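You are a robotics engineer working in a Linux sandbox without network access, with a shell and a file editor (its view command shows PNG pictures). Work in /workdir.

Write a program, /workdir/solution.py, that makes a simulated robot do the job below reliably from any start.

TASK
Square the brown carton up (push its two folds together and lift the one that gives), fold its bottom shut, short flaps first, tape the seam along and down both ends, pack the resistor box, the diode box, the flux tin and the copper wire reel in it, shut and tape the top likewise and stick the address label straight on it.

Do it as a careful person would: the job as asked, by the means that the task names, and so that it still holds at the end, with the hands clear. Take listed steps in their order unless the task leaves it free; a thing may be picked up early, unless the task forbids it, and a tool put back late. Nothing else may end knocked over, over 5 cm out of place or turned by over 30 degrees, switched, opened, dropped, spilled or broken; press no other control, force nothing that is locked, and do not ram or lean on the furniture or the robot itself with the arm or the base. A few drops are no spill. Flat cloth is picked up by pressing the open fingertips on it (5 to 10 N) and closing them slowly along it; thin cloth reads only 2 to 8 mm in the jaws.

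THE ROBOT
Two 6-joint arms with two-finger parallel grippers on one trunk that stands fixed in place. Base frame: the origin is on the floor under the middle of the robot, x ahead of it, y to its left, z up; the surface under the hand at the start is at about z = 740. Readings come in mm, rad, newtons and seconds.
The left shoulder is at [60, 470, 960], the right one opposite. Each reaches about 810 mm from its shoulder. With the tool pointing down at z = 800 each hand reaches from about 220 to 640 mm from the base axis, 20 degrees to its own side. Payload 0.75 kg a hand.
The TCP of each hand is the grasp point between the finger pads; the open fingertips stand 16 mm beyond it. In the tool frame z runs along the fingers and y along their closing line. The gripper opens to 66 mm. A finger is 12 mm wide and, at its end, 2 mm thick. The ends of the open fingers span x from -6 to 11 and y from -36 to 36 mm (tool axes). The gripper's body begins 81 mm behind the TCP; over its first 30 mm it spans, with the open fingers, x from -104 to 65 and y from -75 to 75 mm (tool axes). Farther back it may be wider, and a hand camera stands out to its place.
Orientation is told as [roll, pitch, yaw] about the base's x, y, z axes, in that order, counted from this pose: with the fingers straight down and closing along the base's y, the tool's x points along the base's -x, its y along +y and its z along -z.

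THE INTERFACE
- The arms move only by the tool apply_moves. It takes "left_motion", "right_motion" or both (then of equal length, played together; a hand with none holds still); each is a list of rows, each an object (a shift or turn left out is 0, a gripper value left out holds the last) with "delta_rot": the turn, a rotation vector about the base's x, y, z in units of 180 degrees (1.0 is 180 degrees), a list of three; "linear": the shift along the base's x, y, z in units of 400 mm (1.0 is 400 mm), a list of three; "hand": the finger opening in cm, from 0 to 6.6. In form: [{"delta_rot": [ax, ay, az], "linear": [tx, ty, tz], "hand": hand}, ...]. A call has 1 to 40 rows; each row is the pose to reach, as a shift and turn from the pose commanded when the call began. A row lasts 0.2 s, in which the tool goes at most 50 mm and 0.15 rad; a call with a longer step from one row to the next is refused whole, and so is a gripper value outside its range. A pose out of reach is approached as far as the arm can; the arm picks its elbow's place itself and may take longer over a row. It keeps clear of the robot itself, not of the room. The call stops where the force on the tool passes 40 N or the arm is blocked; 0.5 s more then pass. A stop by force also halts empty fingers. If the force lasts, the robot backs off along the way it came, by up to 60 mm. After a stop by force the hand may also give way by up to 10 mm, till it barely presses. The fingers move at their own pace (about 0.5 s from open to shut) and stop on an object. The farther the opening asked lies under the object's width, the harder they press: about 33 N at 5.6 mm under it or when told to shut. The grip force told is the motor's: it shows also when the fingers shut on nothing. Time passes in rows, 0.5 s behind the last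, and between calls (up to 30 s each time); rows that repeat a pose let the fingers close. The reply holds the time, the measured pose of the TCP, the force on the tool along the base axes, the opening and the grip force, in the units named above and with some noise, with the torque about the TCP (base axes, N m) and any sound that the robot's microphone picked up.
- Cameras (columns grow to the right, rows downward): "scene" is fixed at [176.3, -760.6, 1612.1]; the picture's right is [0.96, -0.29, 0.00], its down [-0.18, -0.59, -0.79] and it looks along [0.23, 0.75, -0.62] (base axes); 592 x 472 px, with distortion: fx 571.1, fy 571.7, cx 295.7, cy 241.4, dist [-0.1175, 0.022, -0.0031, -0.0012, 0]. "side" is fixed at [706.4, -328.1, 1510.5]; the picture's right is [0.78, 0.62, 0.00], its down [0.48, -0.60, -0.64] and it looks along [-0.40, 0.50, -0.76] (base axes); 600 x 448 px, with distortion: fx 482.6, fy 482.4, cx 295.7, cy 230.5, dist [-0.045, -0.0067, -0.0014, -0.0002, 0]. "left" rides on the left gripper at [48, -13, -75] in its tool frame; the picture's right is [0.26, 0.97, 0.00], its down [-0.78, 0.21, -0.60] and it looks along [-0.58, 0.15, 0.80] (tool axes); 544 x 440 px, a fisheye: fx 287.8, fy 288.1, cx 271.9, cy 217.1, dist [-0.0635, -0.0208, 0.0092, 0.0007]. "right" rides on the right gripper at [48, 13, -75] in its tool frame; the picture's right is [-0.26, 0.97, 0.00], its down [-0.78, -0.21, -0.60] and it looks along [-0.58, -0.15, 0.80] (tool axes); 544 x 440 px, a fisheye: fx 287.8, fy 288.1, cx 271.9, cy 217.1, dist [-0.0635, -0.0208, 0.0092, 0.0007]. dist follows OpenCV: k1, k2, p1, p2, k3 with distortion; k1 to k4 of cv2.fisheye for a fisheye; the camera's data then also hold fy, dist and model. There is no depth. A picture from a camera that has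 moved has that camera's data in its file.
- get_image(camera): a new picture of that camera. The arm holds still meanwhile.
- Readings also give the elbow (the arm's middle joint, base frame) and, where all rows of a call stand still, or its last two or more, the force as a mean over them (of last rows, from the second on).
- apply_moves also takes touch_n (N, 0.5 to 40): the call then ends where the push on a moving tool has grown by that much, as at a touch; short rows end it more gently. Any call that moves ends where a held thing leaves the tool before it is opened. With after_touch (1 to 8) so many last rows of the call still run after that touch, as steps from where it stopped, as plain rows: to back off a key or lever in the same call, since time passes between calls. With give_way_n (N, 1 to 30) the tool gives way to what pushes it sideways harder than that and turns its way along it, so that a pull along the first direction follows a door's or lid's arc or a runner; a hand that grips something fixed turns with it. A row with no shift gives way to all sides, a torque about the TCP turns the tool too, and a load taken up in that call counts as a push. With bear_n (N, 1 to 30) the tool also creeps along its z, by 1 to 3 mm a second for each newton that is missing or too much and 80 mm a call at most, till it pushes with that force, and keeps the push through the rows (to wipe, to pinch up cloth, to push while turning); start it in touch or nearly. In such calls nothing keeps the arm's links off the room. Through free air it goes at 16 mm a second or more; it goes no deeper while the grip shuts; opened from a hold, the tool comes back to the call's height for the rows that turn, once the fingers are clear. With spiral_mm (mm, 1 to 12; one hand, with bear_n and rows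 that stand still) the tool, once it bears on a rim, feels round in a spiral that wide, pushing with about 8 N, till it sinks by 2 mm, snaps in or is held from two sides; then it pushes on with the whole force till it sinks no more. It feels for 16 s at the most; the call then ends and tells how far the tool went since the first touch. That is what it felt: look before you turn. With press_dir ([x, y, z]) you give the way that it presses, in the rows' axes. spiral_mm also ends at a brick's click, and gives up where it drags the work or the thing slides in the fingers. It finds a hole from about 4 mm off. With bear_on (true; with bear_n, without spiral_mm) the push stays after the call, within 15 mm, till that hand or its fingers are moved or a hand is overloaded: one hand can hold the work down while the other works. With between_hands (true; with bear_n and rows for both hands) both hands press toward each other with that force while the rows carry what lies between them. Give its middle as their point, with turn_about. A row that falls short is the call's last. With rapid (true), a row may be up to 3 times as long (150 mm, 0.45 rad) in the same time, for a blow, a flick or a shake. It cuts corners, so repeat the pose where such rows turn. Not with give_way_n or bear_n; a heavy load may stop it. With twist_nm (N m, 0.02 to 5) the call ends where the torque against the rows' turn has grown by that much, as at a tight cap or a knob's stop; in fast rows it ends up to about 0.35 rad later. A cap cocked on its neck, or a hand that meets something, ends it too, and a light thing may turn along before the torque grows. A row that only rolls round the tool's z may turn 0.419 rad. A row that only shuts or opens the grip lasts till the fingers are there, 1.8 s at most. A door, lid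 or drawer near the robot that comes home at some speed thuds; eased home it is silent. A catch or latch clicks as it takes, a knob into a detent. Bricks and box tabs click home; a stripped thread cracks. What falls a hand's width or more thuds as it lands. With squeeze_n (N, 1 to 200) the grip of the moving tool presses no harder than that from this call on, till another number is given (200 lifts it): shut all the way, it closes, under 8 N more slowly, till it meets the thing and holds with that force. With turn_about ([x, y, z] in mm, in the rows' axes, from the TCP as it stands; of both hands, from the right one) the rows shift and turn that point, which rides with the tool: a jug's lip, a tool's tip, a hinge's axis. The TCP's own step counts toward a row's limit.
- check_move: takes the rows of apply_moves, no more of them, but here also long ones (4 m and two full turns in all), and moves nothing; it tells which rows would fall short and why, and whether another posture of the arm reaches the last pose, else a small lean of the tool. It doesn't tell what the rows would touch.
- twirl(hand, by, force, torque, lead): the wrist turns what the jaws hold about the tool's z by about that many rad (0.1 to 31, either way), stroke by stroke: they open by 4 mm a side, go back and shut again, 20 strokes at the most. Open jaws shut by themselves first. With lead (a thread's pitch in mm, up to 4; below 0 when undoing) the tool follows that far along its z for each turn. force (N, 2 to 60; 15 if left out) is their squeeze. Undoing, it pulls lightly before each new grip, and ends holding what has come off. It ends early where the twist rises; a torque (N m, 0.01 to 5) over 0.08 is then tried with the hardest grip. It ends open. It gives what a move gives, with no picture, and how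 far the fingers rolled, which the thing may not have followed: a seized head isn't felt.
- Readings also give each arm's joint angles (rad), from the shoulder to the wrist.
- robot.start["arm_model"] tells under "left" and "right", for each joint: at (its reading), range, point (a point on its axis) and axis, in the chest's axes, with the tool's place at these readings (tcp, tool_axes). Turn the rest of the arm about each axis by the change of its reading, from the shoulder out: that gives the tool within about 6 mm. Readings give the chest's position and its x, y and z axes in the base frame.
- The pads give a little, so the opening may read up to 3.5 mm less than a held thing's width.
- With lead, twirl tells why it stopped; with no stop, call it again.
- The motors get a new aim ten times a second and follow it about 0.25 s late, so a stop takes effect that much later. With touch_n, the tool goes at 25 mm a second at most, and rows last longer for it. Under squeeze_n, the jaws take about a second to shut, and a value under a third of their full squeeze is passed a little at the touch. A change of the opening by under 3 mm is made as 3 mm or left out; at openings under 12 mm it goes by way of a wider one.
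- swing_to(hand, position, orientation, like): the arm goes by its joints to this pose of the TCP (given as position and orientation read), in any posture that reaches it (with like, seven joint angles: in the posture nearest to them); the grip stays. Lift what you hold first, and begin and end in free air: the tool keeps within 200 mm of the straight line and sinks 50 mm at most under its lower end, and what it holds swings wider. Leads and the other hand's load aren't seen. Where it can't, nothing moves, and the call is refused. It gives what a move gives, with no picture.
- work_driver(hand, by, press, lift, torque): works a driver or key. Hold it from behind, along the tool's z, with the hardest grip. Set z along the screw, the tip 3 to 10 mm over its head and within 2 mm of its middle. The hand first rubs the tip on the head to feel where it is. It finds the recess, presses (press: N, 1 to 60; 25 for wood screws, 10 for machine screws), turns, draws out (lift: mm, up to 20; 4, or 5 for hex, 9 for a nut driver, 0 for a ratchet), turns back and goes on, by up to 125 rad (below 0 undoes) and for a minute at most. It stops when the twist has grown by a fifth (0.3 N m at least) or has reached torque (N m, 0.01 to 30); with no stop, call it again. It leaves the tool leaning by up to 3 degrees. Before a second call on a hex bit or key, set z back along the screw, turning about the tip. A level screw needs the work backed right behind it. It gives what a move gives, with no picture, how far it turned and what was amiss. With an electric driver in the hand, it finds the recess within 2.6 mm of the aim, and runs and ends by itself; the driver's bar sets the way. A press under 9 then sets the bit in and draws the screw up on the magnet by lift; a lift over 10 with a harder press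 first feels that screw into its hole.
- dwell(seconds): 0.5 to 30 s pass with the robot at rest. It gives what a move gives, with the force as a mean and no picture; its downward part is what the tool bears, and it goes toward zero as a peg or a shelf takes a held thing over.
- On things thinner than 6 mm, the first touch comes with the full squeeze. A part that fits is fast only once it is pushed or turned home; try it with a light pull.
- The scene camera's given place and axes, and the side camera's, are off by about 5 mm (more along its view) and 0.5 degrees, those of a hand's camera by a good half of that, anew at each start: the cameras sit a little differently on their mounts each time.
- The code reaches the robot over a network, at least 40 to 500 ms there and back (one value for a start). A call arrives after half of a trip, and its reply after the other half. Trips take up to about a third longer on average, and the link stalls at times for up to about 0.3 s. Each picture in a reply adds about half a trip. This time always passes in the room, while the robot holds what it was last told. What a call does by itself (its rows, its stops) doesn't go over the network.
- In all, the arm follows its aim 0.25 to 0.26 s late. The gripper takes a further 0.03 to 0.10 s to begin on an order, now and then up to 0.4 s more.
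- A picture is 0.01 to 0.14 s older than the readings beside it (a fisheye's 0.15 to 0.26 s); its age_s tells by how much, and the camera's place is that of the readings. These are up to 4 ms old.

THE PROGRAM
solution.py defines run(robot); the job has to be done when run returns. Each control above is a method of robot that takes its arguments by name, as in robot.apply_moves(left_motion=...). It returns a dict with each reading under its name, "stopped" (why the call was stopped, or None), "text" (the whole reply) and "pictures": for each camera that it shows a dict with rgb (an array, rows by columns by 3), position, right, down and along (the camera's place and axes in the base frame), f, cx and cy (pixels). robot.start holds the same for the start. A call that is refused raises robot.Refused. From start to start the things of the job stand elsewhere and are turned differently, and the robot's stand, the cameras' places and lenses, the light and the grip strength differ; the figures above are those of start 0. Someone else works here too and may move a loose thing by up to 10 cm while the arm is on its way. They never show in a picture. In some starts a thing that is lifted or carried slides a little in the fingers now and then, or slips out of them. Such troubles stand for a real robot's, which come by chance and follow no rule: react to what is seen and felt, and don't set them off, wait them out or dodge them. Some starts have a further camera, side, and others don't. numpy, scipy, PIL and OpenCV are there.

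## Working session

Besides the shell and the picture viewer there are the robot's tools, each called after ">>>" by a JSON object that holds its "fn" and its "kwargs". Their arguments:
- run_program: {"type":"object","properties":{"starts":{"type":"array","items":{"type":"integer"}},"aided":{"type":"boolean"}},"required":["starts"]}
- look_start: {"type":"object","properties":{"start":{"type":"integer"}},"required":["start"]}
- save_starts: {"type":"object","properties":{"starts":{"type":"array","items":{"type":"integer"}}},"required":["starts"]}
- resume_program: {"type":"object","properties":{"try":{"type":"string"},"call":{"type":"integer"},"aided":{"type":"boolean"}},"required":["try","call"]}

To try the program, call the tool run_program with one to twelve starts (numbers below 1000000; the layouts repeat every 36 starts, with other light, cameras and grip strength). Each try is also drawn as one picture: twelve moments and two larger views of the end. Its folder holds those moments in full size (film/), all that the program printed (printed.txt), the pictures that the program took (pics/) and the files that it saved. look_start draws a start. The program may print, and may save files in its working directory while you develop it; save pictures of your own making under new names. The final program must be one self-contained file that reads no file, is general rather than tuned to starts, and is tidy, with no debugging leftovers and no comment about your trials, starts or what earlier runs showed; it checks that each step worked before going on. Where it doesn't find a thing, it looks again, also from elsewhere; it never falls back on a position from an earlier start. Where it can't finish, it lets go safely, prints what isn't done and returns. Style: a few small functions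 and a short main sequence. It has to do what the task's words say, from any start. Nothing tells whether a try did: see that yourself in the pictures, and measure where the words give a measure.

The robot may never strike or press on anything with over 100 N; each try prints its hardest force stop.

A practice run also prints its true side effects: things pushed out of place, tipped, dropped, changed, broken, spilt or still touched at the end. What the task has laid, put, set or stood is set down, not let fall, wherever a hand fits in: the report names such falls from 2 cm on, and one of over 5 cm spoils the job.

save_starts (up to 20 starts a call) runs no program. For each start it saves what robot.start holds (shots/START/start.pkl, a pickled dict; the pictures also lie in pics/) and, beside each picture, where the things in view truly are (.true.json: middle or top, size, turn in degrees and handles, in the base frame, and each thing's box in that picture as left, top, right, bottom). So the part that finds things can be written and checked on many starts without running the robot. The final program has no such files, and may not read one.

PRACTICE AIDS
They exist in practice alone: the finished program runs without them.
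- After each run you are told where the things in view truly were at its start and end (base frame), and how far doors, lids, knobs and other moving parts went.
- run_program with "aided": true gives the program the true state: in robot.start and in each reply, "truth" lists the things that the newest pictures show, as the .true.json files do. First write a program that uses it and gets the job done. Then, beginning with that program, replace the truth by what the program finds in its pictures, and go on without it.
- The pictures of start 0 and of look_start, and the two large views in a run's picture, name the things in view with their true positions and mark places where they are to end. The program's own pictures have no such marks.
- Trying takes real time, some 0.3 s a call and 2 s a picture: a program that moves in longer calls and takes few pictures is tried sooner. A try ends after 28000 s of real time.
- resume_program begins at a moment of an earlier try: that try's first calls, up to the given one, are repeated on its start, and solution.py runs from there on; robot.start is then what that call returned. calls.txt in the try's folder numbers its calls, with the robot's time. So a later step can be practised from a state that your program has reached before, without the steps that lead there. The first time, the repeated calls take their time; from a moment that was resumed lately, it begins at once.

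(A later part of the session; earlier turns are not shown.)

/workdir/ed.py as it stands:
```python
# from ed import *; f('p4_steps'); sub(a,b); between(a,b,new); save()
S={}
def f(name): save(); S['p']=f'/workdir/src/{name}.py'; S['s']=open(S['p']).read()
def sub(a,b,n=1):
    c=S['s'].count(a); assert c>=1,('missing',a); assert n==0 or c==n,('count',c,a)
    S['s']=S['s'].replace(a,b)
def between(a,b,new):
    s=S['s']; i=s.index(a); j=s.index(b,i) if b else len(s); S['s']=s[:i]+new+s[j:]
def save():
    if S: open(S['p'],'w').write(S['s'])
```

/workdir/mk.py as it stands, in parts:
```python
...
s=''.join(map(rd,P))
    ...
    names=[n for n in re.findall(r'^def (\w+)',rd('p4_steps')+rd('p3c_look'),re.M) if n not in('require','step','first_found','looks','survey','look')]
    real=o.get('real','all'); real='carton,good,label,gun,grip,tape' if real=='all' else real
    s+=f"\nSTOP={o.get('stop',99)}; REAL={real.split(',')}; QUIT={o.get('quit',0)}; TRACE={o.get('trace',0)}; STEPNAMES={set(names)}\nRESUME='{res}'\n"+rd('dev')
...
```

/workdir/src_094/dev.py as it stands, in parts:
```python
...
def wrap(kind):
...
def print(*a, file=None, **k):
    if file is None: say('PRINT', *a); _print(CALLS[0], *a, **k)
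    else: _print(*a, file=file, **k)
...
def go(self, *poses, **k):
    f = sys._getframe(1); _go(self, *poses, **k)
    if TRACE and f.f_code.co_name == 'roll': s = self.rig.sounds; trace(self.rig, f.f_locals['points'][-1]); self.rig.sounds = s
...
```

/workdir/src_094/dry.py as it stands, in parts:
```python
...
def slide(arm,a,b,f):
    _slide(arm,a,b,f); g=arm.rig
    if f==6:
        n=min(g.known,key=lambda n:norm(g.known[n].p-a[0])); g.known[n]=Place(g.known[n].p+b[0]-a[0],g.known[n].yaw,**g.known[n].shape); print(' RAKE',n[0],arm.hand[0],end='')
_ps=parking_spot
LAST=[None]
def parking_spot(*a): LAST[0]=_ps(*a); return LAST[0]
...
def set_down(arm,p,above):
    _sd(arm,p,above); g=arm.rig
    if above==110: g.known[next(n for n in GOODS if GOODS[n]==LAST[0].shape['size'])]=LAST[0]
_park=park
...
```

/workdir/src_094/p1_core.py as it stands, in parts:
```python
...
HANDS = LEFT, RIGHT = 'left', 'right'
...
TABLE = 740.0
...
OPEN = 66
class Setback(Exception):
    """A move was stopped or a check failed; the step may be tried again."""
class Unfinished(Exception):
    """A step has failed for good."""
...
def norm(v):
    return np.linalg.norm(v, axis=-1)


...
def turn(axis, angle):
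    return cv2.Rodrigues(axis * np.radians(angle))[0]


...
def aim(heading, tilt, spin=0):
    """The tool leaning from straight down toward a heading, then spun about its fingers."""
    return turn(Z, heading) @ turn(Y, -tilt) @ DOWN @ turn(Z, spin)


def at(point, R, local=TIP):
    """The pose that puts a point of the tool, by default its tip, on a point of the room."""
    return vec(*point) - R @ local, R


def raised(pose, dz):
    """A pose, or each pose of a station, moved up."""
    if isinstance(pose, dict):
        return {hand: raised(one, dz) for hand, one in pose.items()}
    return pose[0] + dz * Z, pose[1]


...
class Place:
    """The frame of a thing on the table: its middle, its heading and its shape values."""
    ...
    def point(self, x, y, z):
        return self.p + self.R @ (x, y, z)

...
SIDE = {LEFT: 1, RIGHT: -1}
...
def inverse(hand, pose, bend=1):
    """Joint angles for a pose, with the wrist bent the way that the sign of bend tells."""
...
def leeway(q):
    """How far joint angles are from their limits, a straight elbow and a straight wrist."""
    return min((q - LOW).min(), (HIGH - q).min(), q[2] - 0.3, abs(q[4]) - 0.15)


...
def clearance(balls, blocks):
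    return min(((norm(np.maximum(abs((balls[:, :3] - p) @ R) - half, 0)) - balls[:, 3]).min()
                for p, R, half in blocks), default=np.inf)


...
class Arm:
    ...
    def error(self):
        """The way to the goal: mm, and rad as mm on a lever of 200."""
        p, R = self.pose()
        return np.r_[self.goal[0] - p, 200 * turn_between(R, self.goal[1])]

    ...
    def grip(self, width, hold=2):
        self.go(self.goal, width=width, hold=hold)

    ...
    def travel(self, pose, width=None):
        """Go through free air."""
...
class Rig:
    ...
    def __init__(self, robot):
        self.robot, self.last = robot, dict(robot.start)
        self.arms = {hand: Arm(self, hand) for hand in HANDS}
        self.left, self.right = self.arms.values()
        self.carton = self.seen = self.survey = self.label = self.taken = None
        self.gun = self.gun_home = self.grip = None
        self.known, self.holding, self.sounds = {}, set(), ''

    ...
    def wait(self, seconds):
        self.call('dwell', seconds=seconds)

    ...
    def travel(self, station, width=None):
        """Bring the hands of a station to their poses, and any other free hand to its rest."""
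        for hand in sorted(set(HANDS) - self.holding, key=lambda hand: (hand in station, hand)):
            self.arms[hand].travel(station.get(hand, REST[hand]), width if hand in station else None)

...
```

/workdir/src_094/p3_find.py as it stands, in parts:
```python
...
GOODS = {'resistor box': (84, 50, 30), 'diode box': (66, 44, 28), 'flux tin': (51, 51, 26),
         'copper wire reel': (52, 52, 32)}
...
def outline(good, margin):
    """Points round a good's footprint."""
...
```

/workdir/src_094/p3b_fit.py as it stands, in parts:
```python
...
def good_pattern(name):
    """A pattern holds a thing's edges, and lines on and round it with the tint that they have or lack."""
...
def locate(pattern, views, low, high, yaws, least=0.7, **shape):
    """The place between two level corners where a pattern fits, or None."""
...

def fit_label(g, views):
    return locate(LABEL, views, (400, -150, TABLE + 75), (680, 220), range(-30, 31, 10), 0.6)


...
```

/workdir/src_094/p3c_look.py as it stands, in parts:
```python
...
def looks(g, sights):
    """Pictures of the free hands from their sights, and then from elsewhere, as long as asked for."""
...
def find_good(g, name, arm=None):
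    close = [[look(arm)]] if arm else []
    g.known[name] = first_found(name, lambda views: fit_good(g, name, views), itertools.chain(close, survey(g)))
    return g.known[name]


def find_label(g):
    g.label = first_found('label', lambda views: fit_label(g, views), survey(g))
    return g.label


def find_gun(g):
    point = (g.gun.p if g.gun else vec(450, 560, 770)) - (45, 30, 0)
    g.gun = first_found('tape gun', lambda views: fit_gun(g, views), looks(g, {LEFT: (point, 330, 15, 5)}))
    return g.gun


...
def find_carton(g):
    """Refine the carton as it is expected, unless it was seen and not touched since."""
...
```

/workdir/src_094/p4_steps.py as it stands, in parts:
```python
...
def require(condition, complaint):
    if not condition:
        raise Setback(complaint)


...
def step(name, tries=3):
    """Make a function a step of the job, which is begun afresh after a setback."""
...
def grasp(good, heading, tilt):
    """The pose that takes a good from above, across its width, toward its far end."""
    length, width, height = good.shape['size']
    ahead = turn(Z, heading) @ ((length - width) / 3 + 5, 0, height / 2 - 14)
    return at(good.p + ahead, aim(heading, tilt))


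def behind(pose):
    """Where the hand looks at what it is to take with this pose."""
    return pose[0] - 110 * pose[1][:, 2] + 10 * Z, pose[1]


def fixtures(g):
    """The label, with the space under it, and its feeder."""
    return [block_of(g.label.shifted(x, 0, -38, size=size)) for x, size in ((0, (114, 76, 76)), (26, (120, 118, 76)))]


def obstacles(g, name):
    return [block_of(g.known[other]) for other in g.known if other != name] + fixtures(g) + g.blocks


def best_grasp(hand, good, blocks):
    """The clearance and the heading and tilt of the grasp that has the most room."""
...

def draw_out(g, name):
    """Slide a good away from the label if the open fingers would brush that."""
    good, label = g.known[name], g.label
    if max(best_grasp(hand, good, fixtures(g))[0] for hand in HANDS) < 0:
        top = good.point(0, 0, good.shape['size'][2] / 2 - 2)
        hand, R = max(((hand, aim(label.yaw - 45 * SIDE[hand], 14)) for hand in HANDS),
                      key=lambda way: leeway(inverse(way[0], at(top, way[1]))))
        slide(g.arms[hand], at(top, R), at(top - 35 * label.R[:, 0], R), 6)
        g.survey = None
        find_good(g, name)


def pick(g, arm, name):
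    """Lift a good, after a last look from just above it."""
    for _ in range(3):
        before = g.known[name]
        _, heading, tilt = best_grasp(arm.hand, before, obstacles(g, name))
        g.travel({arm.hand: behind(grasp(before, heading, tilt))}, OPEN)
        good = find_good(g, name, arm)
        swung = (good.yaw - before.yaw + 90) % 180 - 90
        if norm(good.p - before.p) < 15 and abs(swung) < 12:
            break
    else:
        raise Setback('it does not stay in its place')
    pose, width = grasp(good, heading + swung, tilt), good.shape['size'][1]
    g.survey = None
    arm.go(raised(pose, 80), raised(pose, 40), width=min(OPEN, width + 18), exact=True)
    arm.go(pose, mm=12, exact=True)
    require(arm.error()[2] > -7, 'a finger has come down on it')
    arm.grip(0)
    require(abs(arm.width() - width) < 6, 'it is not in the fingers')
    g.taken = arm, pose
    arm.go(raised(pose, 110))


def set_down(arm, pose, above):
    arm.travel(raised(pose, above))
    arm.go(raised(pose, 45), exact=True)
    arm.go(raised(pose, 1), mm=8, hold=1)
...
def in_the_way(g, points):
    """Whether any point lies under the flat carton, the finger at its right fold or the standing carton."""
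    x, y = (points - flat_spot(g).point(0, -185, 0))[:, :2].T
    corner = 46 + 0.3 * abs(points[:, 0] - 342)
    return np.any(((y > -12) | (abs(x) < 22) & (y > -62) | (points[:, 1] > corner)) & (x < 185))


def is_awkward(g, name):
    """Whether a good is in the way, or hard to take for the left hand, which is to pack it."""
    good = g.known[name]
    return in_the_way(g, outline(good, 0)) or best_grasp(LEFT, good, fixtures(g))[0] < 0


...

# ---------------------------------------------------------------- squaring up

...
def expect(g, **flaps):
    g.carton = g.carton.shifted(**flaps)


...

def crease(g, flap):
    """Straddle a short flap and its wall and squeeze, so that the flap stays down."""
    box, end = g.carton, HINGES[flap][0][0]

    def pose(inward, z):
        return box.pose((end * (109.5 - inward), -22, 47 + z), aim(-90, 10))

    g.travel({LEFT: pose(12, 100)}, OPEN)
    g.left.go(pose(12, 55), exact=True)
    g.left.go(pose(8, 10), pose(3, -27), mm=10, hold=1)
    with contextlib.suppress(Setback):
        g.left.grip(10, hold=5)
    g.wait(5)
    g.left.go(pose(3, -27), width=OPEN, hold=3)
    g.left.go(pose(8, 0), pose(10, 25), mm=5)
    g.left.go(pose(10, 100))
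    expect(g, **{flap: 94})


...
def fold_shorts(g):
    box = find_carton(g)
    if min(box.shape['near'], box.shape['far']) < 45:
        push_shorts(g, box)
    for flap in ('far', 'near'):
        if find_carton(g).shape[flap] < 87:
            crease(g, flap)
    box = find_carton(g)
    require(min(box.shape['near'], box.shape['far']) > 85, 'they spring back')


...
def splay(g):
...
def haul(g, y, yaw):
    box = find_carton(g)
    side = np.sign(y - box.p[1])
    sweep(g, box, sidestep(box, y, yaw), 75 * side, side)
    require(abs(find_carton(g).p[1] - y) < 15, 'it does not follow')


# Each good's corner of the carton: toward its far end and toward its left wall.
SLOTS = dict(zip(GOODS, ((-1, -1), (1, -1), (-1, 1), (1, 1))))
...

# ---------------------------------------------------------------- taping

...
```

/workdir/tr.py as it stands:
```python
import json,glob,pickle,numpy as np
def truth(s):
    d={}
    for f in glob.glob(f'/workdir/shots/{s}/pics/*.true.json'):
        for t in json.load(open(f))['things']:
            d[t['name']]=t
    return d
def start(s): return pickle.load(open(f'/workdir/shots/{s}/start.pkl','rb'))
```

```bash
cd /workdir; cat src/dev.py src/dry.py; cat d.sh; cat off.py
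```

```text
# ================================================================ DEV HARNESS
import pickle, base64, zlib, sys, time
LOG, STATES, CALLS = [], {}, [0]
I = lambda v: ','.join('%d' % round(x) for x in v)
def say(*a):
    with open('dev.txt', 'a') as f: print('%d' % CALLS[0], *a, file=f)
def whence():
    f = sys._getframe(); o = []
    while f:
        n = f.f_code.co_name
        if n in STEPNAMES and n not in o: o.append(n)
        f = f.f_back
    return '/'.join(o[::-1])
_call = Rig.call
def call(self, name, **a):
    CALLS[0] += 1
    _call(self, name, **a)
    t = self.last['text']
    if name != 'get_image' and name != 'dwell':
        extra = ' '.join(l for l in t.split('\n') if 'heard' in l or 'out of reach' in l)
        say('   .', whence(), 't%d' % self.last['t'], *['%s %s e%s F%s w%.0f' % (h[0], I(a_.tip()), I(a_.error()[:3]), I(a_.read('ft_force')), a_.width())
            for h, a_ in self.arms.items() if h + '_motion' in a or a.get('hand') == h], self.last['stopped'] or '', extra)
Rig.call = call
_photograph = photograph
def photograph(arm):
    v = _photograph(arm); v.truth = {t['name']: t for t in arm.rig.last.get('truth', [])}
    v.record = dict(hand=v.hand, q=v.q, picture=arm.rig.last['pictures'][arm.hand], offsets=arm.offsets, mount=arm.mount, call=CALLS[0], width=arm.width(),
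                    other={h: (a.joints() + a.offsets, a.width()) for h, a in arm.rig.arms.items()})
    if 'calibrate' in whence(): LOG.append(dict(kind='cal', views=[v.record]))
    return v
def truths(g, views, enough):
    T = {}
    for v in views: T.update(v.truth)
    for c in ('side', 'scene'):
        if enough(T) or not AIDED[0]: break
        if c in CAMS: g.call('get_image', camera=c); T.update({t['name']: t for t in g.last['truth']})
    return T
def plain(x):
    if isinstance(x, Place): return ('Place', x.p, x.yaw, x.shape)
    if isinstance(x, dict): return {k: plain(v) for k, v in x.items()}
    return x
def rich(x):
    if isinstance(x, tuple) and len(x) == 4 and isinstance(x[0], str): return Place(x[1], x[2], **x[3])
    if isinstance(x, dict): return {k: rich(v) for k, v in x.items()}
    return x
def show(x):
    if x is None: return 'None'
    if isinstance(x, Place): return '%s y%.0f ' % (I(x.p), x.yaw) + ' '.join(k[0] + (v if isinstance(v, str) else '%d' % v) for k, v in x.shape.items() if k != 'size')
    if isinstance(x, tuple): return 'a%.0f %s' % (x[0], I(x[1]))
    return str(x)
WALLS = ('front', 'back', 'left', 'right')
def wall_centres(T):
    ax = [-vec(*T[k]['axis']) for k in ('brown carton left wall', 'brown carton right wall', 'brown carton back wall') if k in T]
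    if not ax: return None, {}
    a = ax[0] / norm(ax[0]); C = {}
    for w in WALLS:
        t = T.get('brown carton' if w == 'front' else f'brown carton {w} wall')
        if t: C[w] = vec(*t['centre']); continue
        for end, s in (('top', 1), ('bottom', -1)):
            t = T.get(f'brown carton {w} {end} flap')
            if t: C[w] = vec(*t['pivot']) - s * a * (51 if w in ('front', 'back') else 47)
    return a, C
def true_carton(g, views):
    def enough(T):
        a, C = wall_centres(T)
        return len(C) == 4 and (sum('top flap' in k for k in T) == 4 or sum('bottom flap' in k for k in T) == 4)
    T = truths(g, views, enough); a, C = wall_centres(T)
    if len(C) < 3: return None, T
    for w, o, p, q in (('front', 'back', 'left', 'right'), ('back', 'front', 'left', 'right'), ('left', 'right', 'front', 'back'), ('right', 'left', 'front', 'back')):
        if w not in C: C[w] = C[p] + C[q] - C[o]
    c = sum(C.values()) / 4; u = C['left'] - C['right']; u /= norm(u)
    lie = 'standing' if abs(a[2]) > .7 else 'on end' if abs(u[2]) > .7 else 'lying'
    d = u if lie == 'standing' else a; yaw = np.degrees(np.arctan2(d[1], d[0])); ref = 25 if lie == 'standing' else 0
    yaw = (yaw - ref + 90) % 180 - 90 + ref; F = turn(Z, yaw) @ LIES[lie]; up = 'top' if a @ F[:, 2] > 0 else 'bottom'; low = 'bottom' if up == 'top' else 'top'
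    loc = {w: (C[w] - c) @ F for w in WALLS}; names = {}
    names['near'], names['far'] = sorted(('left', 'right'), key=lambda w: loc[w][0]); names['right'], names['left'] = sorted(('front', 'back'), key=lambda w: loc[w][1])
    w = loc[names['left']] - loc[names['right']]; th = next(180 - T[k]['now'] if 'back' in k else T[k]['now'] for k in ('brown carton right wall', 'brown carton left wall', 'brown carton back wall') if k in T)
    shear = th if (w[0] > 0) == (th < 90) else 180 - th
    prior = g.carton.shape if g.carton else {}
    flaps = {k: T.get(f'brown carton {w} {up} flap', {'now': prior.get(k, 0)})['now'] for k, w in names.items()}
    tilt = np.degrees(np.arccos(min(1, abs((a if lie == 'standing' else u if lie == 'on end' else np.cross(a, u))[2]))))
    return carton_at(c, yaw, lie=lie, shear=shear, closed=up == 'top', **flaps, tilt=tilt), T
def true_good(g, name, views):
    T = truths(g, views, lambda T: name in T); t = T.get(name)
    return t and Place(t['centre'], t['yaw'], size=GOODS[name]), T
def true_label(g, views):
    T = truths(g, views, lambda T: 'address label' in T); t = T.get('address label')
    return t and Place(t['centre'], t['yaw'] + 90), T
def true_gun(g, views):
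    T = truths(g, views, lambda T: 'red tape gun' in T); t = T.get('red tape gun')
    return Place(t['centre'], t['yaw']) if t else g.gun, T
def true_grip(g, view):
    T = truths(g, [view], lambda T: 'red tape gun' in T); t = T.get('red tape gun'); p, R = g.left.pose()
    if not t: return None, T
    c, h = (vec(*t['centre']) - p) @ R, (vec(*t['handles'][0]) - p) @ R; d = c - h
    a = np.degrees(np.arctan2(d[2], -d[0])); b = np.degrees(np.arcsin(d[1] / norm(d)) - np.arctan2(17, 93))
    return (a, c + gun_axes(a) @ turn(Z, b) @ (142.5, -51.5, 0)), T
def wrap(kind):
    real, true = globals().get('fit_' + kind), globals()['true_' + kind]
    def fit(g, *a):
        views = a[-1] if isinstance(a[-1], list) else [a[-1]]; prior = plain(dict(seen=g.seen, carton=g.carton, known=g.known, gun=g.gun, grip=g.grip, label=g.label))
        t0 = time.process_time(); got = real(g, *a) if kind in REAL else None; dt = time.process_time() - t0
        t, T = true(g, *a) if AIDED[0] else (None, {})
        LOG.append(dict(kind=kind, args=a[:-1], views=[v.record for v in views], prior=prior, true=plain(t), T=T, got=plain(got), where=whence(), call=CALLS[0]))
        say(whence(), kind, *a[:-1], 'TRUE', show(t), *(['GOT', show(got), 'q' + I(100 * np.array(QUALITY)), '%.1fs' % dt] if kind in REAL else []))
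        return got if kind in REAL else t
    globals()['fit_' + kind] = fit
for kind in ('carton', 'good', 'label', 'gun', 'grip'): wrap(kind)
_print = print
def print(*a, file=None, **k):
    if file is None: say('PRINT', *a); _print(CALLS[0], *a, **k)
    else: _print(*a, file=file, **k)
AIDED, CAMS, FAILS = [True], ['scene'], []
def state(g):
    return dict(g={k: plain(getattr(g, k)) for k in vars(g) if k not in ('robot', 'last', 'arms', 'left', 'right', 'survey', 'taken')}, cams=CAMS,
                arms={h: {k: v for k, v in vars(a).items() if k != 'rig'} for h, a in g.arms.items()}, call=CALLS[0], t=g.last['t'])
_roll_tape = roll_tape
def roll_tape(g, box):
    n = CALLS[0]; _roll_tape(g, box); print('rips', [l.count('rip') for l in open('dev.txt') if ' . ' in l and 'roll_tape' in l and int(l.split()[0]) > n and 'rip' in l])
_go = Arm.go
def trace(g, want):
    T = truths(g, [], lambda T: 'red tape gun' in T and len(wall_centres(T)[1]) == 4); t = T.get('red tape gun'); a, C = wall_centres(T)
    if not t or len(C) < 4: return say('TRACE none')
    c = sum(C.values()) / 4; u = C['left'] - C['right']; yaw = (np.degrees(np.arctan2(u[1], u[0])) + 65) % 180 - 65; top = Place(c + 55 * Z, yaw)
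    d = vec(*t['centre']) - t['handles'][0]; d /= norm(d); y = g.left.pose()[1][:, 1]; z = np.cross(d, y); z /= norm(z); z *= np.sign(z @ g.left.pose()[1] @ gun_axes(g.grip[0])[:, 2])
    G = np.c_[d, np.cross(z, d), z] @ turn(Z, -10.4); r = top.local(t['centre'] + G @ ROLLER); A = top.R.T @ G
    say('TRACE want', I(want), 'roller', I(r), 'axis x%.0f z%.0f' % (np.degrees(A[0, 2]), np.degrees(A[2, 2])), 'lean %.0f' % np.degrees(np.arctan2(-A[0, 0], -A[2, 0])), 'box', I(c[:2]), '%.1f' % yaw, 'gy%d t%d' % (t['yaw'], t['tilt']),
        'flaps', I([T[k]['now'] for k in T if ('front' in k or 'back' in k) and 'flap' in k and T[k]['centre'][2] > c[2]]), g.sounds.replace('heard:', ''))
def go(self, *poses, **k):
    f = sys._getframe(1); _go(self, *poses, **k)
    if TRACE and f.f_code.co_name == 'roll': s = self.rig.sounds; trace(self.rig, f.f_locals['points'][-1]); self.rig.sounds = s
Arm.go = go
_tape_seen = tape_seen
def tape_seen(box, views):
    r = _tape_seen(box, views); LOG.append(dict(kind='tape', views=[v.record for v in views], true=plain(box), where=whence(), call=CALLS[0])); return r
_untaped = untaped
def untaped(g):
    r = _untaped(g); print('bare', r); return r if 'tape' in REAL else []
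def run(robot):
    g = Rig(robot); AIDED[0] = 'truth' in robot.start; first = 0
    try:
        if RESUME:
            S = min(pickle.loads(zlib.decompress(base64.b64decode(RESUME))), key=lambda S: sum(norm(d['q'] - d['offsets'] - g.arms[h].joints()) for h, d in S['arms'].items()) + abs(S.get('t', g.last['t']) - g.last['t']) / 100); first = S['stage']; CALLS[0] = S['call']; CAMS[:] = S['cams']
            vars(g).update(rich(S['g']))
            for h, d in S['arms'].items(): vars(g.arms[h]).update(d)
        else:
            CAMS[:] = list(robot.start['pictures'])
            for arm in g.arms.values(): arm.anchor()
        for k, stage in enumerate(STAGES):
            if k < first: continue
            STATES[k] = dict(state(g), stage=k); STATES[k] = pickle.loads(pickle.dumps(STATES[k])); say('STAGE', k, stage, 't%d' % g.last['t'])
            if k == STOP: break
            eval(stage)
        else: g.travel({}); print('DONE t%d' % g.last['t'])
    except (Setback, Unfinished) as what:
        print('Not done:', what, 'stage', k)
        if not QUIT: withdraw(g)
    finally:
        pickle.dump(STATES, open('states.pkl', 'wb')); pickle.dump(LOG, open('log.pkl', 'wb'))
SHUT = ['fold_shorts(g)', 'fold_longs(g)', 'tape(g)']
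STAGES = (['calibrate(g)', 'clear_table(g)', 'square_up(g)', 'stand_on_top(g)', 'push_shorts_singly(g)'] + SHUT + ['tip_over(g)', 'stand_on_bottom(g)', 'pack_all(g)'] + SHUT + ['stick_label(g)'])
_withdraw = withdraw
def withdraw(g):
    FAILS.append(1)
    if len(FAILS) == QUIT: raise Unfinished('QUIT')
    _withdraw(g)
# offline kinematic dry run: python3 src/dry.py layout [verbose]
import sys,time; sys.path.insert(0,'/workdir')
for f in ('p1_core','p2_camera','p3_find','p3b_fit','p3c_look','p4_steps','p5_main'): exec(compile(open(f'/workdir/src/{f}.py').read(),f,'exec'))
from tr import truth,start
import pickle
np.set_printoptions(precision=2,suppress=True,linewidth=170)
def where():
    f=sys._getframe(); o=[]
    while f:
        if f.f_code.co_filename in('p4_steps','p3c_look') and f.f_code.co_name not in('attempt','<lambda>','first_found','looks'): o.append(f.f_code.co_name)
        if f.f_code.co_name=='travel' and 'travel' not in o: o.append('travel')
        f=f.f_back
    return '/'.join(o[::-1])
class Fake:
    class Refused(Exception): pass
    def __init__(s,n):
        st=start(n); s.q={h:np.delete(st[h+'_joint angles'],2) for h in HANDS}; s.w={h:66 for h in HANDS}; s.t=0; s.n=0; s.worst={}; s.start=s.reply(); s.T=truth(n); s.pics=0
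        T=s.T; pl=[t for k,t in T.items() if 'black banana' in k]; s.dx=50*(n in(17,24,29))-50*(n==15); s.dy=50*(n in (11,12,14,16,24,26,29,31,32))
    def reply(s):
        r=dict(stopped=None,text='heard: rip, rip',t=s.t)
        for h in HANDS:
            p,R=forward(h,s.q[h]); r.update({h+'_position':p,h+'_orientation':Rotation.from_matrix(R@DOWN).as_euler('xyz'),h+'_joint angles':np.insert(s.q[h],2,0),h+'_gripper_width':s.w[h]})
        return r
    def note(s,k,v): key=(where(),k); s.worst[key]=min(s.worst.get(key,1e9),v)
    def check(s,hs):
        B={h:arm_balls(h,s.q[h]) for h in HANDS}; a,b=B.values(); s.note('gap',(norm(a[:,None,:3]-b[:,:3])-a[:,None,3]-b[:,3]).min()+10)
        for h in hs:
            b=B[h]; body=np.vstack([b[:15],b[17:19],b[21:]]); g=s.g
            s.note(h[0]+'lim',200*leeway(s.q[h])); s.note(h[0]+'wall',(640+s.dy-b[:,1]-b[:,3]).min()); s.note(h[0]+'card',((670+s.dx+np.maximum(b[:,2]-740,0)*.4-b[:,0])*.93-b[:,3]).min())
            s.note(h[0]+'plate',clearance(b[:-2],[(vec(0,0,700),np.eye(3),vec(150,600,133))]+BASES)); s.note(h[0]+'table',(body[:,2]-body[:,3]-740).min()); s.note(h[0]+'rear',b[23,0]+80)
            if g.label: s.note(h[0]+'feeder',clearance(b,fixtures(g)))
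            goods=[block_of(p) for k,p in g.known.items() if k in GOODS]
            if goods and not any(k in where() for k in('park','pack')): s.note(h[0]+'goods',clearance(b,goods)+5)
            if g.carton and ('travel' in where() or 'label' in where() or 'pick' in where() or 'gun' in where()): s.note(h[0]+'carton',clearance(b if 'travel' in where() else body,g.blocks))
    def apply_moves(s,**m):
        s.n+=1; base={k[:-7]:forward(k[:-7],s.q[k[:-7]]) for k in m}
        for rows in zip(*m.values()):
            for h,r in zip(base,rows):
                q=inverse(h,(base[h][0]+400*vec(*r['linear']),cv2.Rodrigues(np.pi*vec(*r['delta_rot']))[0]@base[h][1]),s.q[h][4]); s.note(h[0]+'jump',100*(.6-abs(q-s.q[h]).max())); s.q[h]=q
                if 'hand' in r: s.w[h]=max(10*r['hand'],(22 if 'gun' in where() or 'roll' in where() else 48 if 'pick' in where() else 4))
            s.t+=.2; s.check(base)
        s.t+=.8; return s.reply()
    def swing_to(s,hand,position,orientation,like): s.n+=1; s.t+=2; s.q[hand]=inverse(hand,(vec(*position),Rotation.from_euler('xyz',orientation).as_matrix()@DOWN),like[5]); return s.reply()
    def dwell(s,seconds): s.n+=1; s.t+=seconds; return s.reply()
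def photograph(arm): arm.rig.robot.pics+=1; arm.rig.robot.n+=2; arm.blind=np.zeros(1,bool); return arm
def prepare(v,*a): return v
def blind_spots(v): return np.zeros(1,bool)
def table_colour(v,b): return 0
def fit_errors(v): return np.zeros((2,12)),1
def fit_good(g,name,v):
    t=g.robot.T.get(name,{'centre':[300,0,755],'yaw':90}); return g.known.get(name) or Place(t['centre'],t['yaw'],size=GOODS[name])
def fit_label(g,v): t=g.robot.T['address label']; return Place(t['centre'],t['yaw']+90)
def fit_gun(g,v): t=g.robot.T.get('red tape gun',{'centre':[443+g.robot.dx,550+g.robot.dy,769],'yaw':0}); return Place(t['centre'],t['yaw'])
def fit_grip(g,v): return hanging(122)
def fit_carton(g,v):
    if g.carton: return g.carton.shifted()
    t=g.robot.T['brown carton inside']; yaw=t['yaw']+90; return carton_at(vec(*t['top'][:2],745)+turn(Z,yaw)@(45,-75,0),yaw,lie='lying',shear=2)
def tape_seen(b,v): return np.ones(19,bool)
_pf=press_folds
def press_folds(*a): return 0*_pf(*a)
_slide=slide
def slide(arm,a,b,f):
    _slide(arm,a,b,f); g=arm.rig
    if f==6:
        n=min(g.known,key=lambda n:norm(g.known[n].p-a[0])); g.known[n]=Place(g.known[n].p+b[0]-a[0],g.known[n].yaw,**g.known[n].shape); print(' RAKE',n[0],arm.hand[0],end='')
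_ps=parking_spot
LAST=[None]
def parking_spot(*a): LAST[0]=_ps(*a); return LAST[0]
_sd=set_down
def set_down(arm,p,above):
    _sd(arm,p,above); g=arm.rig
    if above==110: g.known[next(n for n in GOODS if GOODS[n]==LAST[0].shape['size'])]=LAST[0]
_park=park
def park(g,name,c):
    b=g.known[name]; r=_park(g,name,c); a=g.known[name]
    if a is not b or not r: print(' ',name[0],'%d,%d'%tuple(b.p[:2]),'>%d,%d,%d'%(*a.p[:2],a.yaw) if r else 'NOROOM',end='')
    return r
_Rig=Rig
def Rig(robot): robot.g=_Rig(robot); return robot.g
def rooms(g):
    o=[]; g.carton=carton_at((355,285,792.5),5,closed=True,left=-50,right=-50)
    while g.known:
        r,n=max((best_grasp(LEFT,g.known[n],obstacles(g,n))[0],n) for n in GOODS if n in g.known); o.append('%s%d%s'%(n[0],r,'WAY'*int(in_the_way(g,outline(g.known[n],0))))); del g.known[n]
    print(' |',*o,end='')
if len(sys.argv)>2 and sys.argv[2]=='park': JOB=JOB[1:2]+(rooms,)
elif len(sys.argv)>2: JOB=JOB[1:]
for n in eval('('+sys.argv[1]+',)'):
    r=Fake(n); t=time.time(); print(n,end=''); run(r); print('  calls',r.n,'pics',r.pics,'t',round(r.t),'cpu',round(time.time()-t)); by={}
    for (w,k),v in r.worst.items():
        if v<12 and not(k.endswith('carton') and v>0): by.setdefault(w,[]).append('%s %d'%(k,v))
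    for w,l in by.items(): print('     ',w,':',', '.join(l))
#!/bin/bash
# d.sh RUN START FROM TO [grep -v pattern]
awk -v a=$3 -v b=$4 '$1>=a && $1<=b' /workdir/runs/$1_start$2/dev.txt | sed -E 's/ +\. / /; s/(clear_table|square_up|pack_all|stand_on_top|stand_on_bottom)\///; s/ +$//' | cut -c1-170
# offline helpers: from off import *
import sys,pickle,glob,time,numpy as np
np.set_printoptions(precision=1,suppress=True,linewidth=170)
for f in ('p1_core','p2_camera','p3_find','p3b_fit'): exec(compile(open(f'/workdir/src/{f}.py').read(),f,'exec'))
def log(run): return pickle.load(open(glob.glob(f'/workdir/runs/{run}/log.pkl')[0],'rb'))
def view(r):
    v=View(r['hand'],r['q'],r['picture']).correct(r['offsets'],r['mount']); v.rec=r; return v
def rich(x):
    if isinstance(x,tuple) and len(x)==4 and isinstance(x[0],str): return Place(x[1],x[2],**x[3])
    if isinstance(x,dict): return {k:rich(v) for k,v in x.items()}
    return x
def mont(ims,cols,name='a',scale=1):
    ims=[cv2.resize(np.ascontiguousarray(i),None,fx=scale,fy=scale,interpolation=cv2.INTER_AREA if scale<1 else cv2.INTER_CUBIC) if scale!=1 else i for i in ims]
    while len(ims)%cols: ims.append(0*ims[0])
    cv2.imwrite(f'/workdir/v/{name}.png',np.vstack([np.hstack(ims[i:i+cols]) for i in range(0,len(ims),cols)])[...,::-1])
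def line(im,v,a,b,col=(0,255,0),s=1):
    P=v.pixels(np.linspace(a,b,12)); cv2.polylines(im,[np.int32(((P+.5)*s-.5)*16)],False,col,1,cv2.LINE_AA,4)
def ortho(v,G,z,hx,hy,s=1):
    u,w=np.meshgrid(np.arange(-hx,hx,1/s)+.5/s,np.arange(hy,-hy,-1/s)-.5/s)
    return sample(v.rgb,v.pixels(G.p+np.stack([u,w,0*u+z],-1)@G.R.T)).copy()
import types,os
RUNS=[d.split('/')[-1] for d in sorted(glob.glob('/workdir/runs/0[89]*')+glob.glob('/workdir/runs/1*')) if os.path.exists(d+'/log.pkl') and open(d+'/dev.txt').read(400).count('STAGE 0') and d.split('/')[-1]>='085']
def blinds(L):
    B={}
    for h in HANDS:
        vs=[view(e['views'][0]) for e in L[:20] if e['views'][0]['hand']==h]; b=blind_spots(vs)
        B[h]=b,table_colour(vs,b)
    return B
def prep(e,B):
    vs=[view(r) for r in e['views']]
    for v in vs: prepare(v,*B[v.hand])
    g=types.SimpleNamespace(**rich(e.get('prior',{}))); return g,vs
def sh(x):
    if x is None: return 'None'
    if isinstance(x,tuple): return 'a%.0f %s'%(x[0],x[1])
    return '%s y%.0f '%(x.p.round().astype(int),x.yaw)+' '.join(k[0]+(v[:2] if isinstance(v,str) else '%d'%v) for k,v in x.shape.items() if k not in('size','closed','tilt'))
def draw(im,v,pieces,col,s=1):
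    for P in v.pixels(pieces): cv2.polylines(im,[np.int32(((P+.5)*s-.5)*16)],False,col,1,cv2.LINE_AA,4)
def drawbox(im,v,box,col,s=1):
    pl=carton_plates(box.shape); pc=in_sight(box.local(v.p),strokes(edges_of(pl)),pl); draw(im,v,box.p+pc@box.R.T,col,s)
def big(v,s): return cv2.resize(v.rgb,None,fx=s,fy=s,interpolation=cv2.INTER_CUBIC)
```

```bash
cd /workdir; time python3 src/dry.py "*range(36)" park 2>&1 | grep -v '^     ' | sed -E 's/  calls.*//' | cut -c1-170
```

```text
0  r 322,143 >606,76,-60  d 362,37 >319,-8,-90 | d12 c12 f12 r7
1  d 393,-93 >395,-99,-90 | r12 f12 d12 c12
2  r 321,31 >332,-27,-120  d 442,46 >416,-20,-120 | c12 r12 f12 d8
3  r 330,1 >383,-45,-60  d 479,17 >453,-3,-60 | d12 c12 r12 f12
4  r 323,25 >330,-41,-30 | f12 d12 c12 r12
5  r 307,37 >304,-15,-90 | r12 d12 c12 f11
6  r 318,26 >406,-95,-90  d 444,30 >434,-4,-90 | c12 d6 f3 r12
7  r 333,11 >347,-46,-30 RAKE d r  d 483,-2 >473,-60,-60 | c12 r12 f12 d7
8  r 318,65 >588,115,-90  d 423,25 >413,-4,-120 | f12 d12 c12 r5
9  r 339,12 >393,-49,-90 | c12 f7 r12 d2
10  r 327,11 >365,-118,-90 | d12 c12 r4 f9
11  r 330,131 >587,169,-90  d 440,62 >482,-62,-30 | r12 f12 c12 d7
12  r 322,54 >583,137,-90  d 410,62 >387,-10,-90 | r12 f12 c12 d12
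13 RAKE d l  d 450,29 >440,-18,-60 | r12 c12 f9 d8
14  r 314,34 >324,10,0  d 443,73 >492,-60,-30 | f12 d12 c12 r12
15  d 398,-7 >381,-17,-90 | r12 c12 f11 d10
16  r 337,94 >373,-12,-30  d 450,80 >450,16,-90 | c12 r12 d10 f12
17  r 407,38 >398,-20,-90  d 493,31 >489,15,-90 | r12 f12 d12 c12
18  r 325,7 >322,-33,-90 | r12 d12 c12 f12
19  r 322,28 >606,75,-60  d 447,18 >417,-37,-90 | r12 c12 f9 d12
20  r 341,6 >587,124,-90 | r12 f12 d12 c12
21  r 304,41 >385,-110,-90 RAKE d r  d 466,-55 >448,-82,-60 | f12 c12 r8 d5
22  r 287,18 >284,-13,-90  d 409,29 >368,-41,-60 | r12 f12 c12 d12
23  r 306,105 >366,-10,-30  d 409,62 NOROOM  c 317,-64 >317,-94,-90  d 409,62 NOROOM  f 431,-81 >429,-94,-90  d 409,62 NOROOM  d 409,62 NOROOM  d 409,62 NOROOM  r 366,-10
24  r 359,74 >393,-3,-120 RAKE d l  d 467,33 NOROOM  c 333,-67 >330,-80,-90  d 432,34 NOROOM  f 447,-55 >449,-80,-90  d 432,34 >463,-17,-30 | c12 f6 d11 r12
25  r 315,19 >336,-28,-30  d 421,21 >455,-14,-60 | c12 r12 f12 d10
26  r 296,47 >307,0,-120  d 401,43 NOROOM  c 353,-50 >356,-63,-90  d 401,43 NOROOM  f 446,-40 >440,-63,-90  d 401,43 >398,0,-60 | r12 c12 d12 f12
27  r 334,86 >368,-56,-30  d 425,27 >438,-7,-90 | d12 c12 r12 f12
28  r 319,-6 >360,-65,-30 RAKE d l  d 448,5 >430,-30,-60 | c12 r12 d12 f12
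29  r 361,56 >512,-44,-30 | f12 c12 d7 r7
30  r 329,52 >380,-116,-90  d 458,30 >408,-32,-90 | d12 f12 c12 r12
31  r 322,62 >319,-34,-90 RAKE d l  d 412,45 >585,141,-90  f 540,206 >424,29,-90 | d12 c12 r12 f12
32  r 368,70 >359,7,0  d 467,77 >464,21,-60 | r12 f12 d12 c12
33  d 455,51 >447,-106,-60  f 536,-93 >482,-50,-90 | r12 c12 d3 f11
34 | r12 d12 c12 f5
35  r 300,16 >297,-5,-90 | r12 f12 c12 d9
real	1m14.255s
user	1m14.166s
sys	0m0.135s
```

View /workdir/start0/pics/000_side.png

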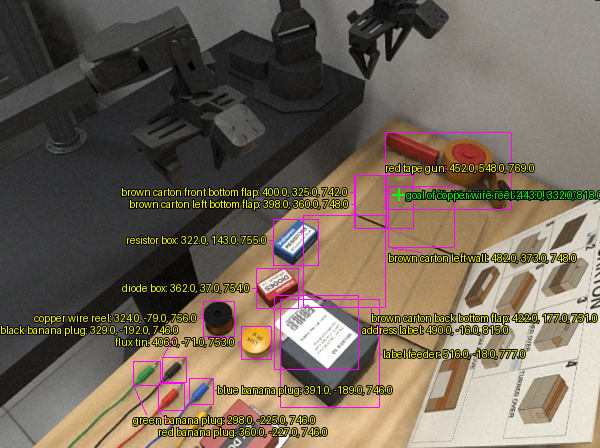

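```bash
cd /workdir; python3 - <<'E'
from tr import truth
for n in (0,23,24,26):
    T=truth(n); print(n,{k[:9]:(*map(round,t['centre'][:2]),round(t['yaw'])) for k,t in T.items() if any(w in k for w in ('box','tin','reel','label','gun','plug'))})
E
python3 src/dry.py 23 park | cut -c1-400; ls shots/23/pics
```

```text
0 {'resistor ': (322, 143, 92), 'diode box': (362, 37, -105), 'flux tin': (406, -71, -173), 'copper wi': (324, -79, 95), 'address l': (490, -16, -94), 'red tape ': (452, 548, 3), 'black ban': (329, -192, 90), 'label fee': (516, -18, -94), 'blue bana': (391, -189, 90), 'green ban': (298, -225, 90), 'red banan': (360, -227, 90)}
23 {'resistor ': (306, 105, -119), 'diode box': (409, 62, 116), 'flux tin': (431, -81, -70), 'copper wi': (317, -64, -94), 'address l': (538, -31, -120), 'label fee': (560, -44, -120), 'red tape ': (466, 557, -1), 'blue bana': (391, -189, 90), 'black ban': (329, -192, 90)}
24 {'resistor ': (359, 74, -103), 'diode box': (467, 33, -85), 'flux tin': (447, -55, 159), 'copper wi': (333, -67, -12), 'address l': (558, 74, -93), 'red tape ': (491, 591, 1)}
26 {'resistor ': (296, 47, -65), 'diode box': (401, 43, 1), 'flux tin': (446, -40, 83), 'copper wi': (353, -50, 106), 'address l': (530, -24, -89), 'black ban': (329, -142, 90), 'blue bana': (391, -139, 90), 'red banan': (360, -177, 90), 'green ban': (298, -175, 90), 'label fee': (556, -23, -89), 'yellow ba': (422, -173, 90)}
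23  r 306,105 >366,-10,-30  d 409,62 NOROOM  c 317,-64 >317,-94,-90  d 409,62 NOROOM  f 431,-81 >429,-94,-90  d 409,62 NOROOM  d 409,62 NOROOM  d 409,62 NOROOM  r 366,-10 >366,-31,-60 | f12 c12 r12 d8WAY  calls 122 pics 17 t 167 cpu 6
      clear_table/park/set_down : lfeeder 11
000_left.json
000_left.png
000_left.true.json
000_right.json
000_right.png
000_right.true.json
000_scene.json
000_scene.png
000_scene.true.json
000_side.json
000_side.png
000_side.true.json
```

```bash
cd /workdir; cp -r src src_c13; python3 - <<'E'
from ed import *
f('p1_core')
sub("self.carton = self.seen = self.survey = self.label = self.taken = None","self.carton = self.seen = self.survey = self.label = self.taken = self.corner = None")
f('p4_steps')
between("def draw_out(g, name):","def set_down(",'''def draw_out(g, name):
    """Slide a good away from the label if the open fingers would brush that."""
    good, label = g.known[name], g.label
    if max(best_grasp(hand, good, fixtures(g))[0] for hand in HANDS) < 0:
        top = good.point(0, 0, good.shape['size'][2] / 2 - 2)
        hand, R = max(((hand, aim(label.yaw - 45 * SIDE[hand], 14)) for hand in HANDS),
                      key=lambda way: leeway(inverse(way[0], at(top, way[1]))))
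        slide(g.arms[hand], at(top, R), at(top - 35 * label.R[:, 0], R), 6)
        g.survey = None
        find_good(g, name)


def pick(g, arm, name):
    """Lift a good, after a last look from just above it."""
    least = min(0, best_grasp(arm.hand, g.known[name], obstacles(g, name))[0]) - 4
    for _ in range(3):
        before = g.known[name]
        room, heading, tilt = best_grasp(arm.hand, before, obstacles(g, name))
        require(room > least, 'it has been moved to where this hand cannot take it')
        g.travel({arm.hand: behind(grasp(before, heading, tilt))}, OPEN)
        good = find_good(g, name, arm)
        swung = (good.yaw - before.yaw + 90) % 180 - 90
        if norm(good.p - before.p) < 15 and abs(swung) < 12:
            break
    else:
        raise Setback('it does not stay in its place')
    pose, width = grasp(good, heading + swung, tilt), good.shape['size'][1]
    g.survey = None
    arm.go(raised(pose, 80), raised(pose, 40), width=min(OPEN, width + 18), exact=True)
    arm.go(pose, mm=12, exact=True)
    require(arm.error()[2] > -7, 'a finger has come down on it')
    arm.grip(0)
    require(abs(arm.width() - width) < 6, 'it is not in the fingers')
    g.taken = arm, pose
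    arm.go(raised(pose, 110))


''')
between("def parking_spot(","# ---------------------------------------------------------------- squaring up",'''def parking_spot(g, hands, good, others):
    """A hand and the free spot farthest to the right where it can put a good and the left hand can take it."""
    spots = [Place(g.corner + (x, y, good.p[2]), yaw, **good.shape) for x in range(30, 350, 7)
             for y in range(30, 330, 7) for yaw in (-90, -60, -120, -30, 0)]
    for spot in sorted(spots, key=lambda spot: norm(spot.p - good.p * (1, 0, 1) + 150 * Y) + abs(spot.yaw + 80) / 4):
        rim = np.vstack([outline(spot, 5), spot.p])
        if ((rim > g.corner).all() and not in_the_way(g, rim) and clearance(np.c_[rim, 0 * rim[:, 0]], others) > 3
                and best_grasp(LEFT, spot, fixtures(g))[0] > 5):
            for hand in hands:
                if best_grasp(hand, spot, others)[0] > 0:
                    return hand, spot
    return None, None


@step('move the {} out of the way')
def park(g, name):
    """Returns False if there is no room for the good as yet."""
    find_goods(g)
    draw_out(g, name)
    good, others = g.known[name], obstacles(g, name)
    room = {hand: min(best_grasp(hand, good, others)[0], 4) for hand in HANDS}
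    hand, spot = parking_spot(g, [hand for hand in HANDS if room[hand] > max(room.values()) - 2], good, others)
    if spot and (norm(spot.p - good.p) > 8 or is_awkward(g, name)):
        pick(g, g.arms[hand], name)
        set_down(g.arms[hand], grasp(spot, *best_grasp(hand, spot, others)[1:]), 110)
        require(norm(find_good(g, name).p - spot.p) < 15, 'it is not where it was put')
    return bool(spot)


@step('find the things')
def find_things(g):
    find_gun(g)
    find_carton(g)
    find_label(g)
    g.corner = np.min([find_good(g, name).p for name in GOODS], axis=0) * (1, 1, 0) - (40, 50, 0)


def clear_table(g):
    """Park the goods that are in the way, and move the others closer together if they need the room."""
    find_things(g)
    for other in 3 * [*reversed(GOODS)]:
        if all([park(g, name) for name in GOODS if is_awkward(g, name)]):
            return
        park(g, other)
    raise Unfinished('make room for the carton')


''')
between("# Each good's corner","# ---------------------------------------------------------------- taping",'''# Each good's place along the carton, out of the short flaps' sweep, and the long wall that it goes to.
SLOTS = dict(zip(GOODS, ((-34, -1), (34, -1), (-40, 1), (27, 1))))


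def pack(g, name):
    (length, width, height), (x, side), box = GOODS[name], SLOTS[name], find_carton(g)
    pick(g, g.left, name)
    tip = x, side * (76 - length / 2 + (length - width) / 3), 748 + height - 14 - box.p[2]
    set_down(g.left, box.pose(tip, turn(Y, -10 * np.sign(x)) @ aim(90 * side - 12 * (side > 0), 20)), 190)
    expect(g)
    del g.known[name]
    look_in(g, name)


@step('pack the goods', tries=6)
def pack_goods(g):
    def room(name):
        return min(best_grasp(LEFT, g.known[name], obstacles(g, name))[0], 2)

    while g.known:
        find_goods(g)
        name = max(g.known, key=room)
        if room(name) < 0:
            park(g, name)
        pack(g, name)


def pack_all(g):
    splay(g)
    haul(g, 285, 5)
    pack_goods(g)
    haul(g, 184, 30)


''')
sub('''def crease(g, flap):''','''def crease(g, flap, seconds=5):''')
sub("    g.wait(5)\n","    g.wait(seconds)\n")
sub('''    for flap in ('far', 'near'):
        if find_carton(g).shape[flap] < 87:
            crease(g, flap)
    box = find_carton(g)
    require(min(box.shape['near'], box.shape['far']) > 85, 'they spring back')''','''    for seconds, flap in itertools.product((5, 30), ('far', 'near')):
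        if find_carton(g).shape[flap] < 87:
            crease(g, flap, seconds)
    box = find_carton(g)
    require(min(box.shape['near'], box.shape['far']) > 82, 'they spring back')''')
f('p3c_look')
sub('''def find_label(g):''','''def find_goods(g):
    for name in g.known:
        find_good(g, name)


def look_in(g, name):
    box = g.carton
    for views in itertools.islice(looks(g, {LEFT: (box.point(0, 0, -20), 260, -40, 0)}), 1):
        fit_packed(g, name, views)


def find_label(g):''')
f('p3b_fit')
sub('''def fit_label(g, views):''','''def fit_packed(g, name, views):
    length, width, height = size = GOODS[name]
    yaws, (x, y, _) = range(-180, 180, 20) if length > width else [0], g.carton.p
    return locate(good_pattern(name), views, (x - 100, y - 70, TABLE + 8 + height / 2), (x + 100, y + 70), yaws, size=size)


def fit_label(g, views):''')
f('dev')
sub("for kind in ('carton', 'good', 'label', 'gun', 'grip'): wrap(kind)","true_packed = true_good\nfor kind in ('carton', 'good', 'label', 'gun', 'grip', 'packed'): wrap(kind)")
f('dry')
sub("def parking_spot(*a): LAST[0]=_ps(*a); return LAST[0]","def parking_spot(*a): r=_ps(*a); LAST[0]=r[1]; return r")
sub("def park(g,name,c):\n    b=g.known[name]; r=_park(g,name,c)","def park(g,name):\n    b=g.known[name]; r=_park(g,name)")
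sub("def fit_label(g,v):","def fit_packed(*a): return True\ndef fit_label(g,v):")
sub("s.T=truth(n); s.pics=0","s.T=truth(n%36); s.pics=0; rng=np.random.default_rng(n); c=rng.normal(0,5,3)*(1,1,0)*(n>35)\n        for t in s.T.values():\n            if 'centre' in t: t['centre']=t['centre']+c+rng.normal(0,2,3)*(1,1,0)*(n>35)\n        n%=36")
sub("st=start(n);","st=start(n%36);")
save()
E
sed -i "s/real='carton,good,label,gun,grip,tape'/real='carton,good,label,gun,grip,tape,packed,stuck'/" mk.py
python3 src/dry.py "0,23,24,26,*range(23+36,300,36),*range(24+36,300,36),*range(26+36,300,36),*range(36,300,36)" park 2>&1 | grep -v '^     ' | sed -E 's/  calls.*cpu/ cpu/; s/ [0-9-]+,[0-9-]+ NOROOM/!/g; s/ [0-9-]+,[0-9-]+ >/>/g' | cut -c1-190
```

```text
0  r>606,76,-60  d>347,-15,-30 | c12 d12 f12 r7 cpu 2
23  r>345,-3,-30  d>436,-3,-90 | c12 r12 d5 f11 cpu 2
24  r>379,-10,-30 RAKE d l  d>456,11,-30 | c12 r6 f9 d12 cpu 2
26  r>307,0,-120  d>405,14,-120 | c12 r12 f10 d12 cpu 1
59  r>360,-6,-30  d>437,14,-30 | f12 c12 d10 r12 cpu 2
95  r>400,-18,0  d>302,9,-90 | d12 c12 f3 r12 cpu 2
131  r>364,-9,-30  d!  c>315,-86,-90  d!  f>427,-86,-90  d!  d!  d!  r>357,-30,-60  d>427,-9,-90 | c12 d8 r12 f12 cpu 8
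167  r>387,-20,-60  d>310,7,-90 | f12 c12 r12 d12 cpu 2
203  r>359,-12,-30  d>436,8,-30 | f12 c12 d10 r12 cpu 2
239  r>400,-26,0  d>316,1,-90 | c12 d3 f3 r12 cpu 2
275  r>403,-9,0  d>298,11,-90 | d12 c12 f2 r12 cpu 2
60  r>375,-11,-30 RAKE d l  d>459,9,-30 | c12 r12 f12 d8 cpu 2
96  r>353,4,0 RAKE d l  d>451,25,-120 | f12 c12 r12 d6 cpu 2
132  r>382,-9,-30 RAKE d l  d>459,11,-30 | c12 r6 f11 d11 cpu 2
168  r>356,0,-30 RAKE d l  d>454,13,-30 | c12 r12 f11 d10 cpu 2
204  r>354,0,-30 RAKE d l  d>466,7,-30 | c12 r12 f8 d12 cpu 2
240  r>360,-4,-30 RAKE d l  d>465,9,-30 | c12 r12 f11 d9 cpu 2
276  r>378,-11,-30 RAKE d l  d>455,9,-30 | c12 r6 f10 d12 cpu 2
62  r>287,-37,-90  d>399,4,-120 | c12 r12 f10 d12 cpu 1
98  r>288,-6,-90  d>400,7,-120 | r12 c12 f10 d12 cpu 1
134  r>584,112,-90  d>290,-27,-90 | f12 c12 d12 r10 cpu 2
170  r>583,111,-90  d>604,195,-90 | f12 d12 c12 r10 cpu 2
206  r>584,112,-90  d>290,-27,-90 | f12 c12 d12 r10 cpu 2
242  r>284,-37,-90  d>396,4,-120 | c11 r12 f9 d12 cpu 1
278  r>296,0,-90  d>408,14,-120 | r12 c12 f10 d12 cpu 1
36  r>606,72,-60  d>340,-18,-30 | f12 c12 d12 r10 cpu 2
72  r>604,70,-60  d>345,-13,-30 | c12 d12 f10 r5 cpu 2
108  r>604,78,-60  d>359,-12,-30 | c12 d12 r11 f8 cpu 2
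144  r>604,74,-60  d>352,-16,-30 | c12 d12 f12 r10 cpu 2
180  r>602,73,-60  d>350,-17,-30 | c12 d12 f12 r10 cpu 2
216  r>608,88,-60  d>314,-2,-90 | f12 d12 c12 r10 cpu 3
252  r>604,79,-60  d>345,-18,-30 | c12 d12 f12 r11 cpu 3
288  r>603,78,-60  d>316,-5,-90 | f12 d12 c12 r5 cpu 2
```

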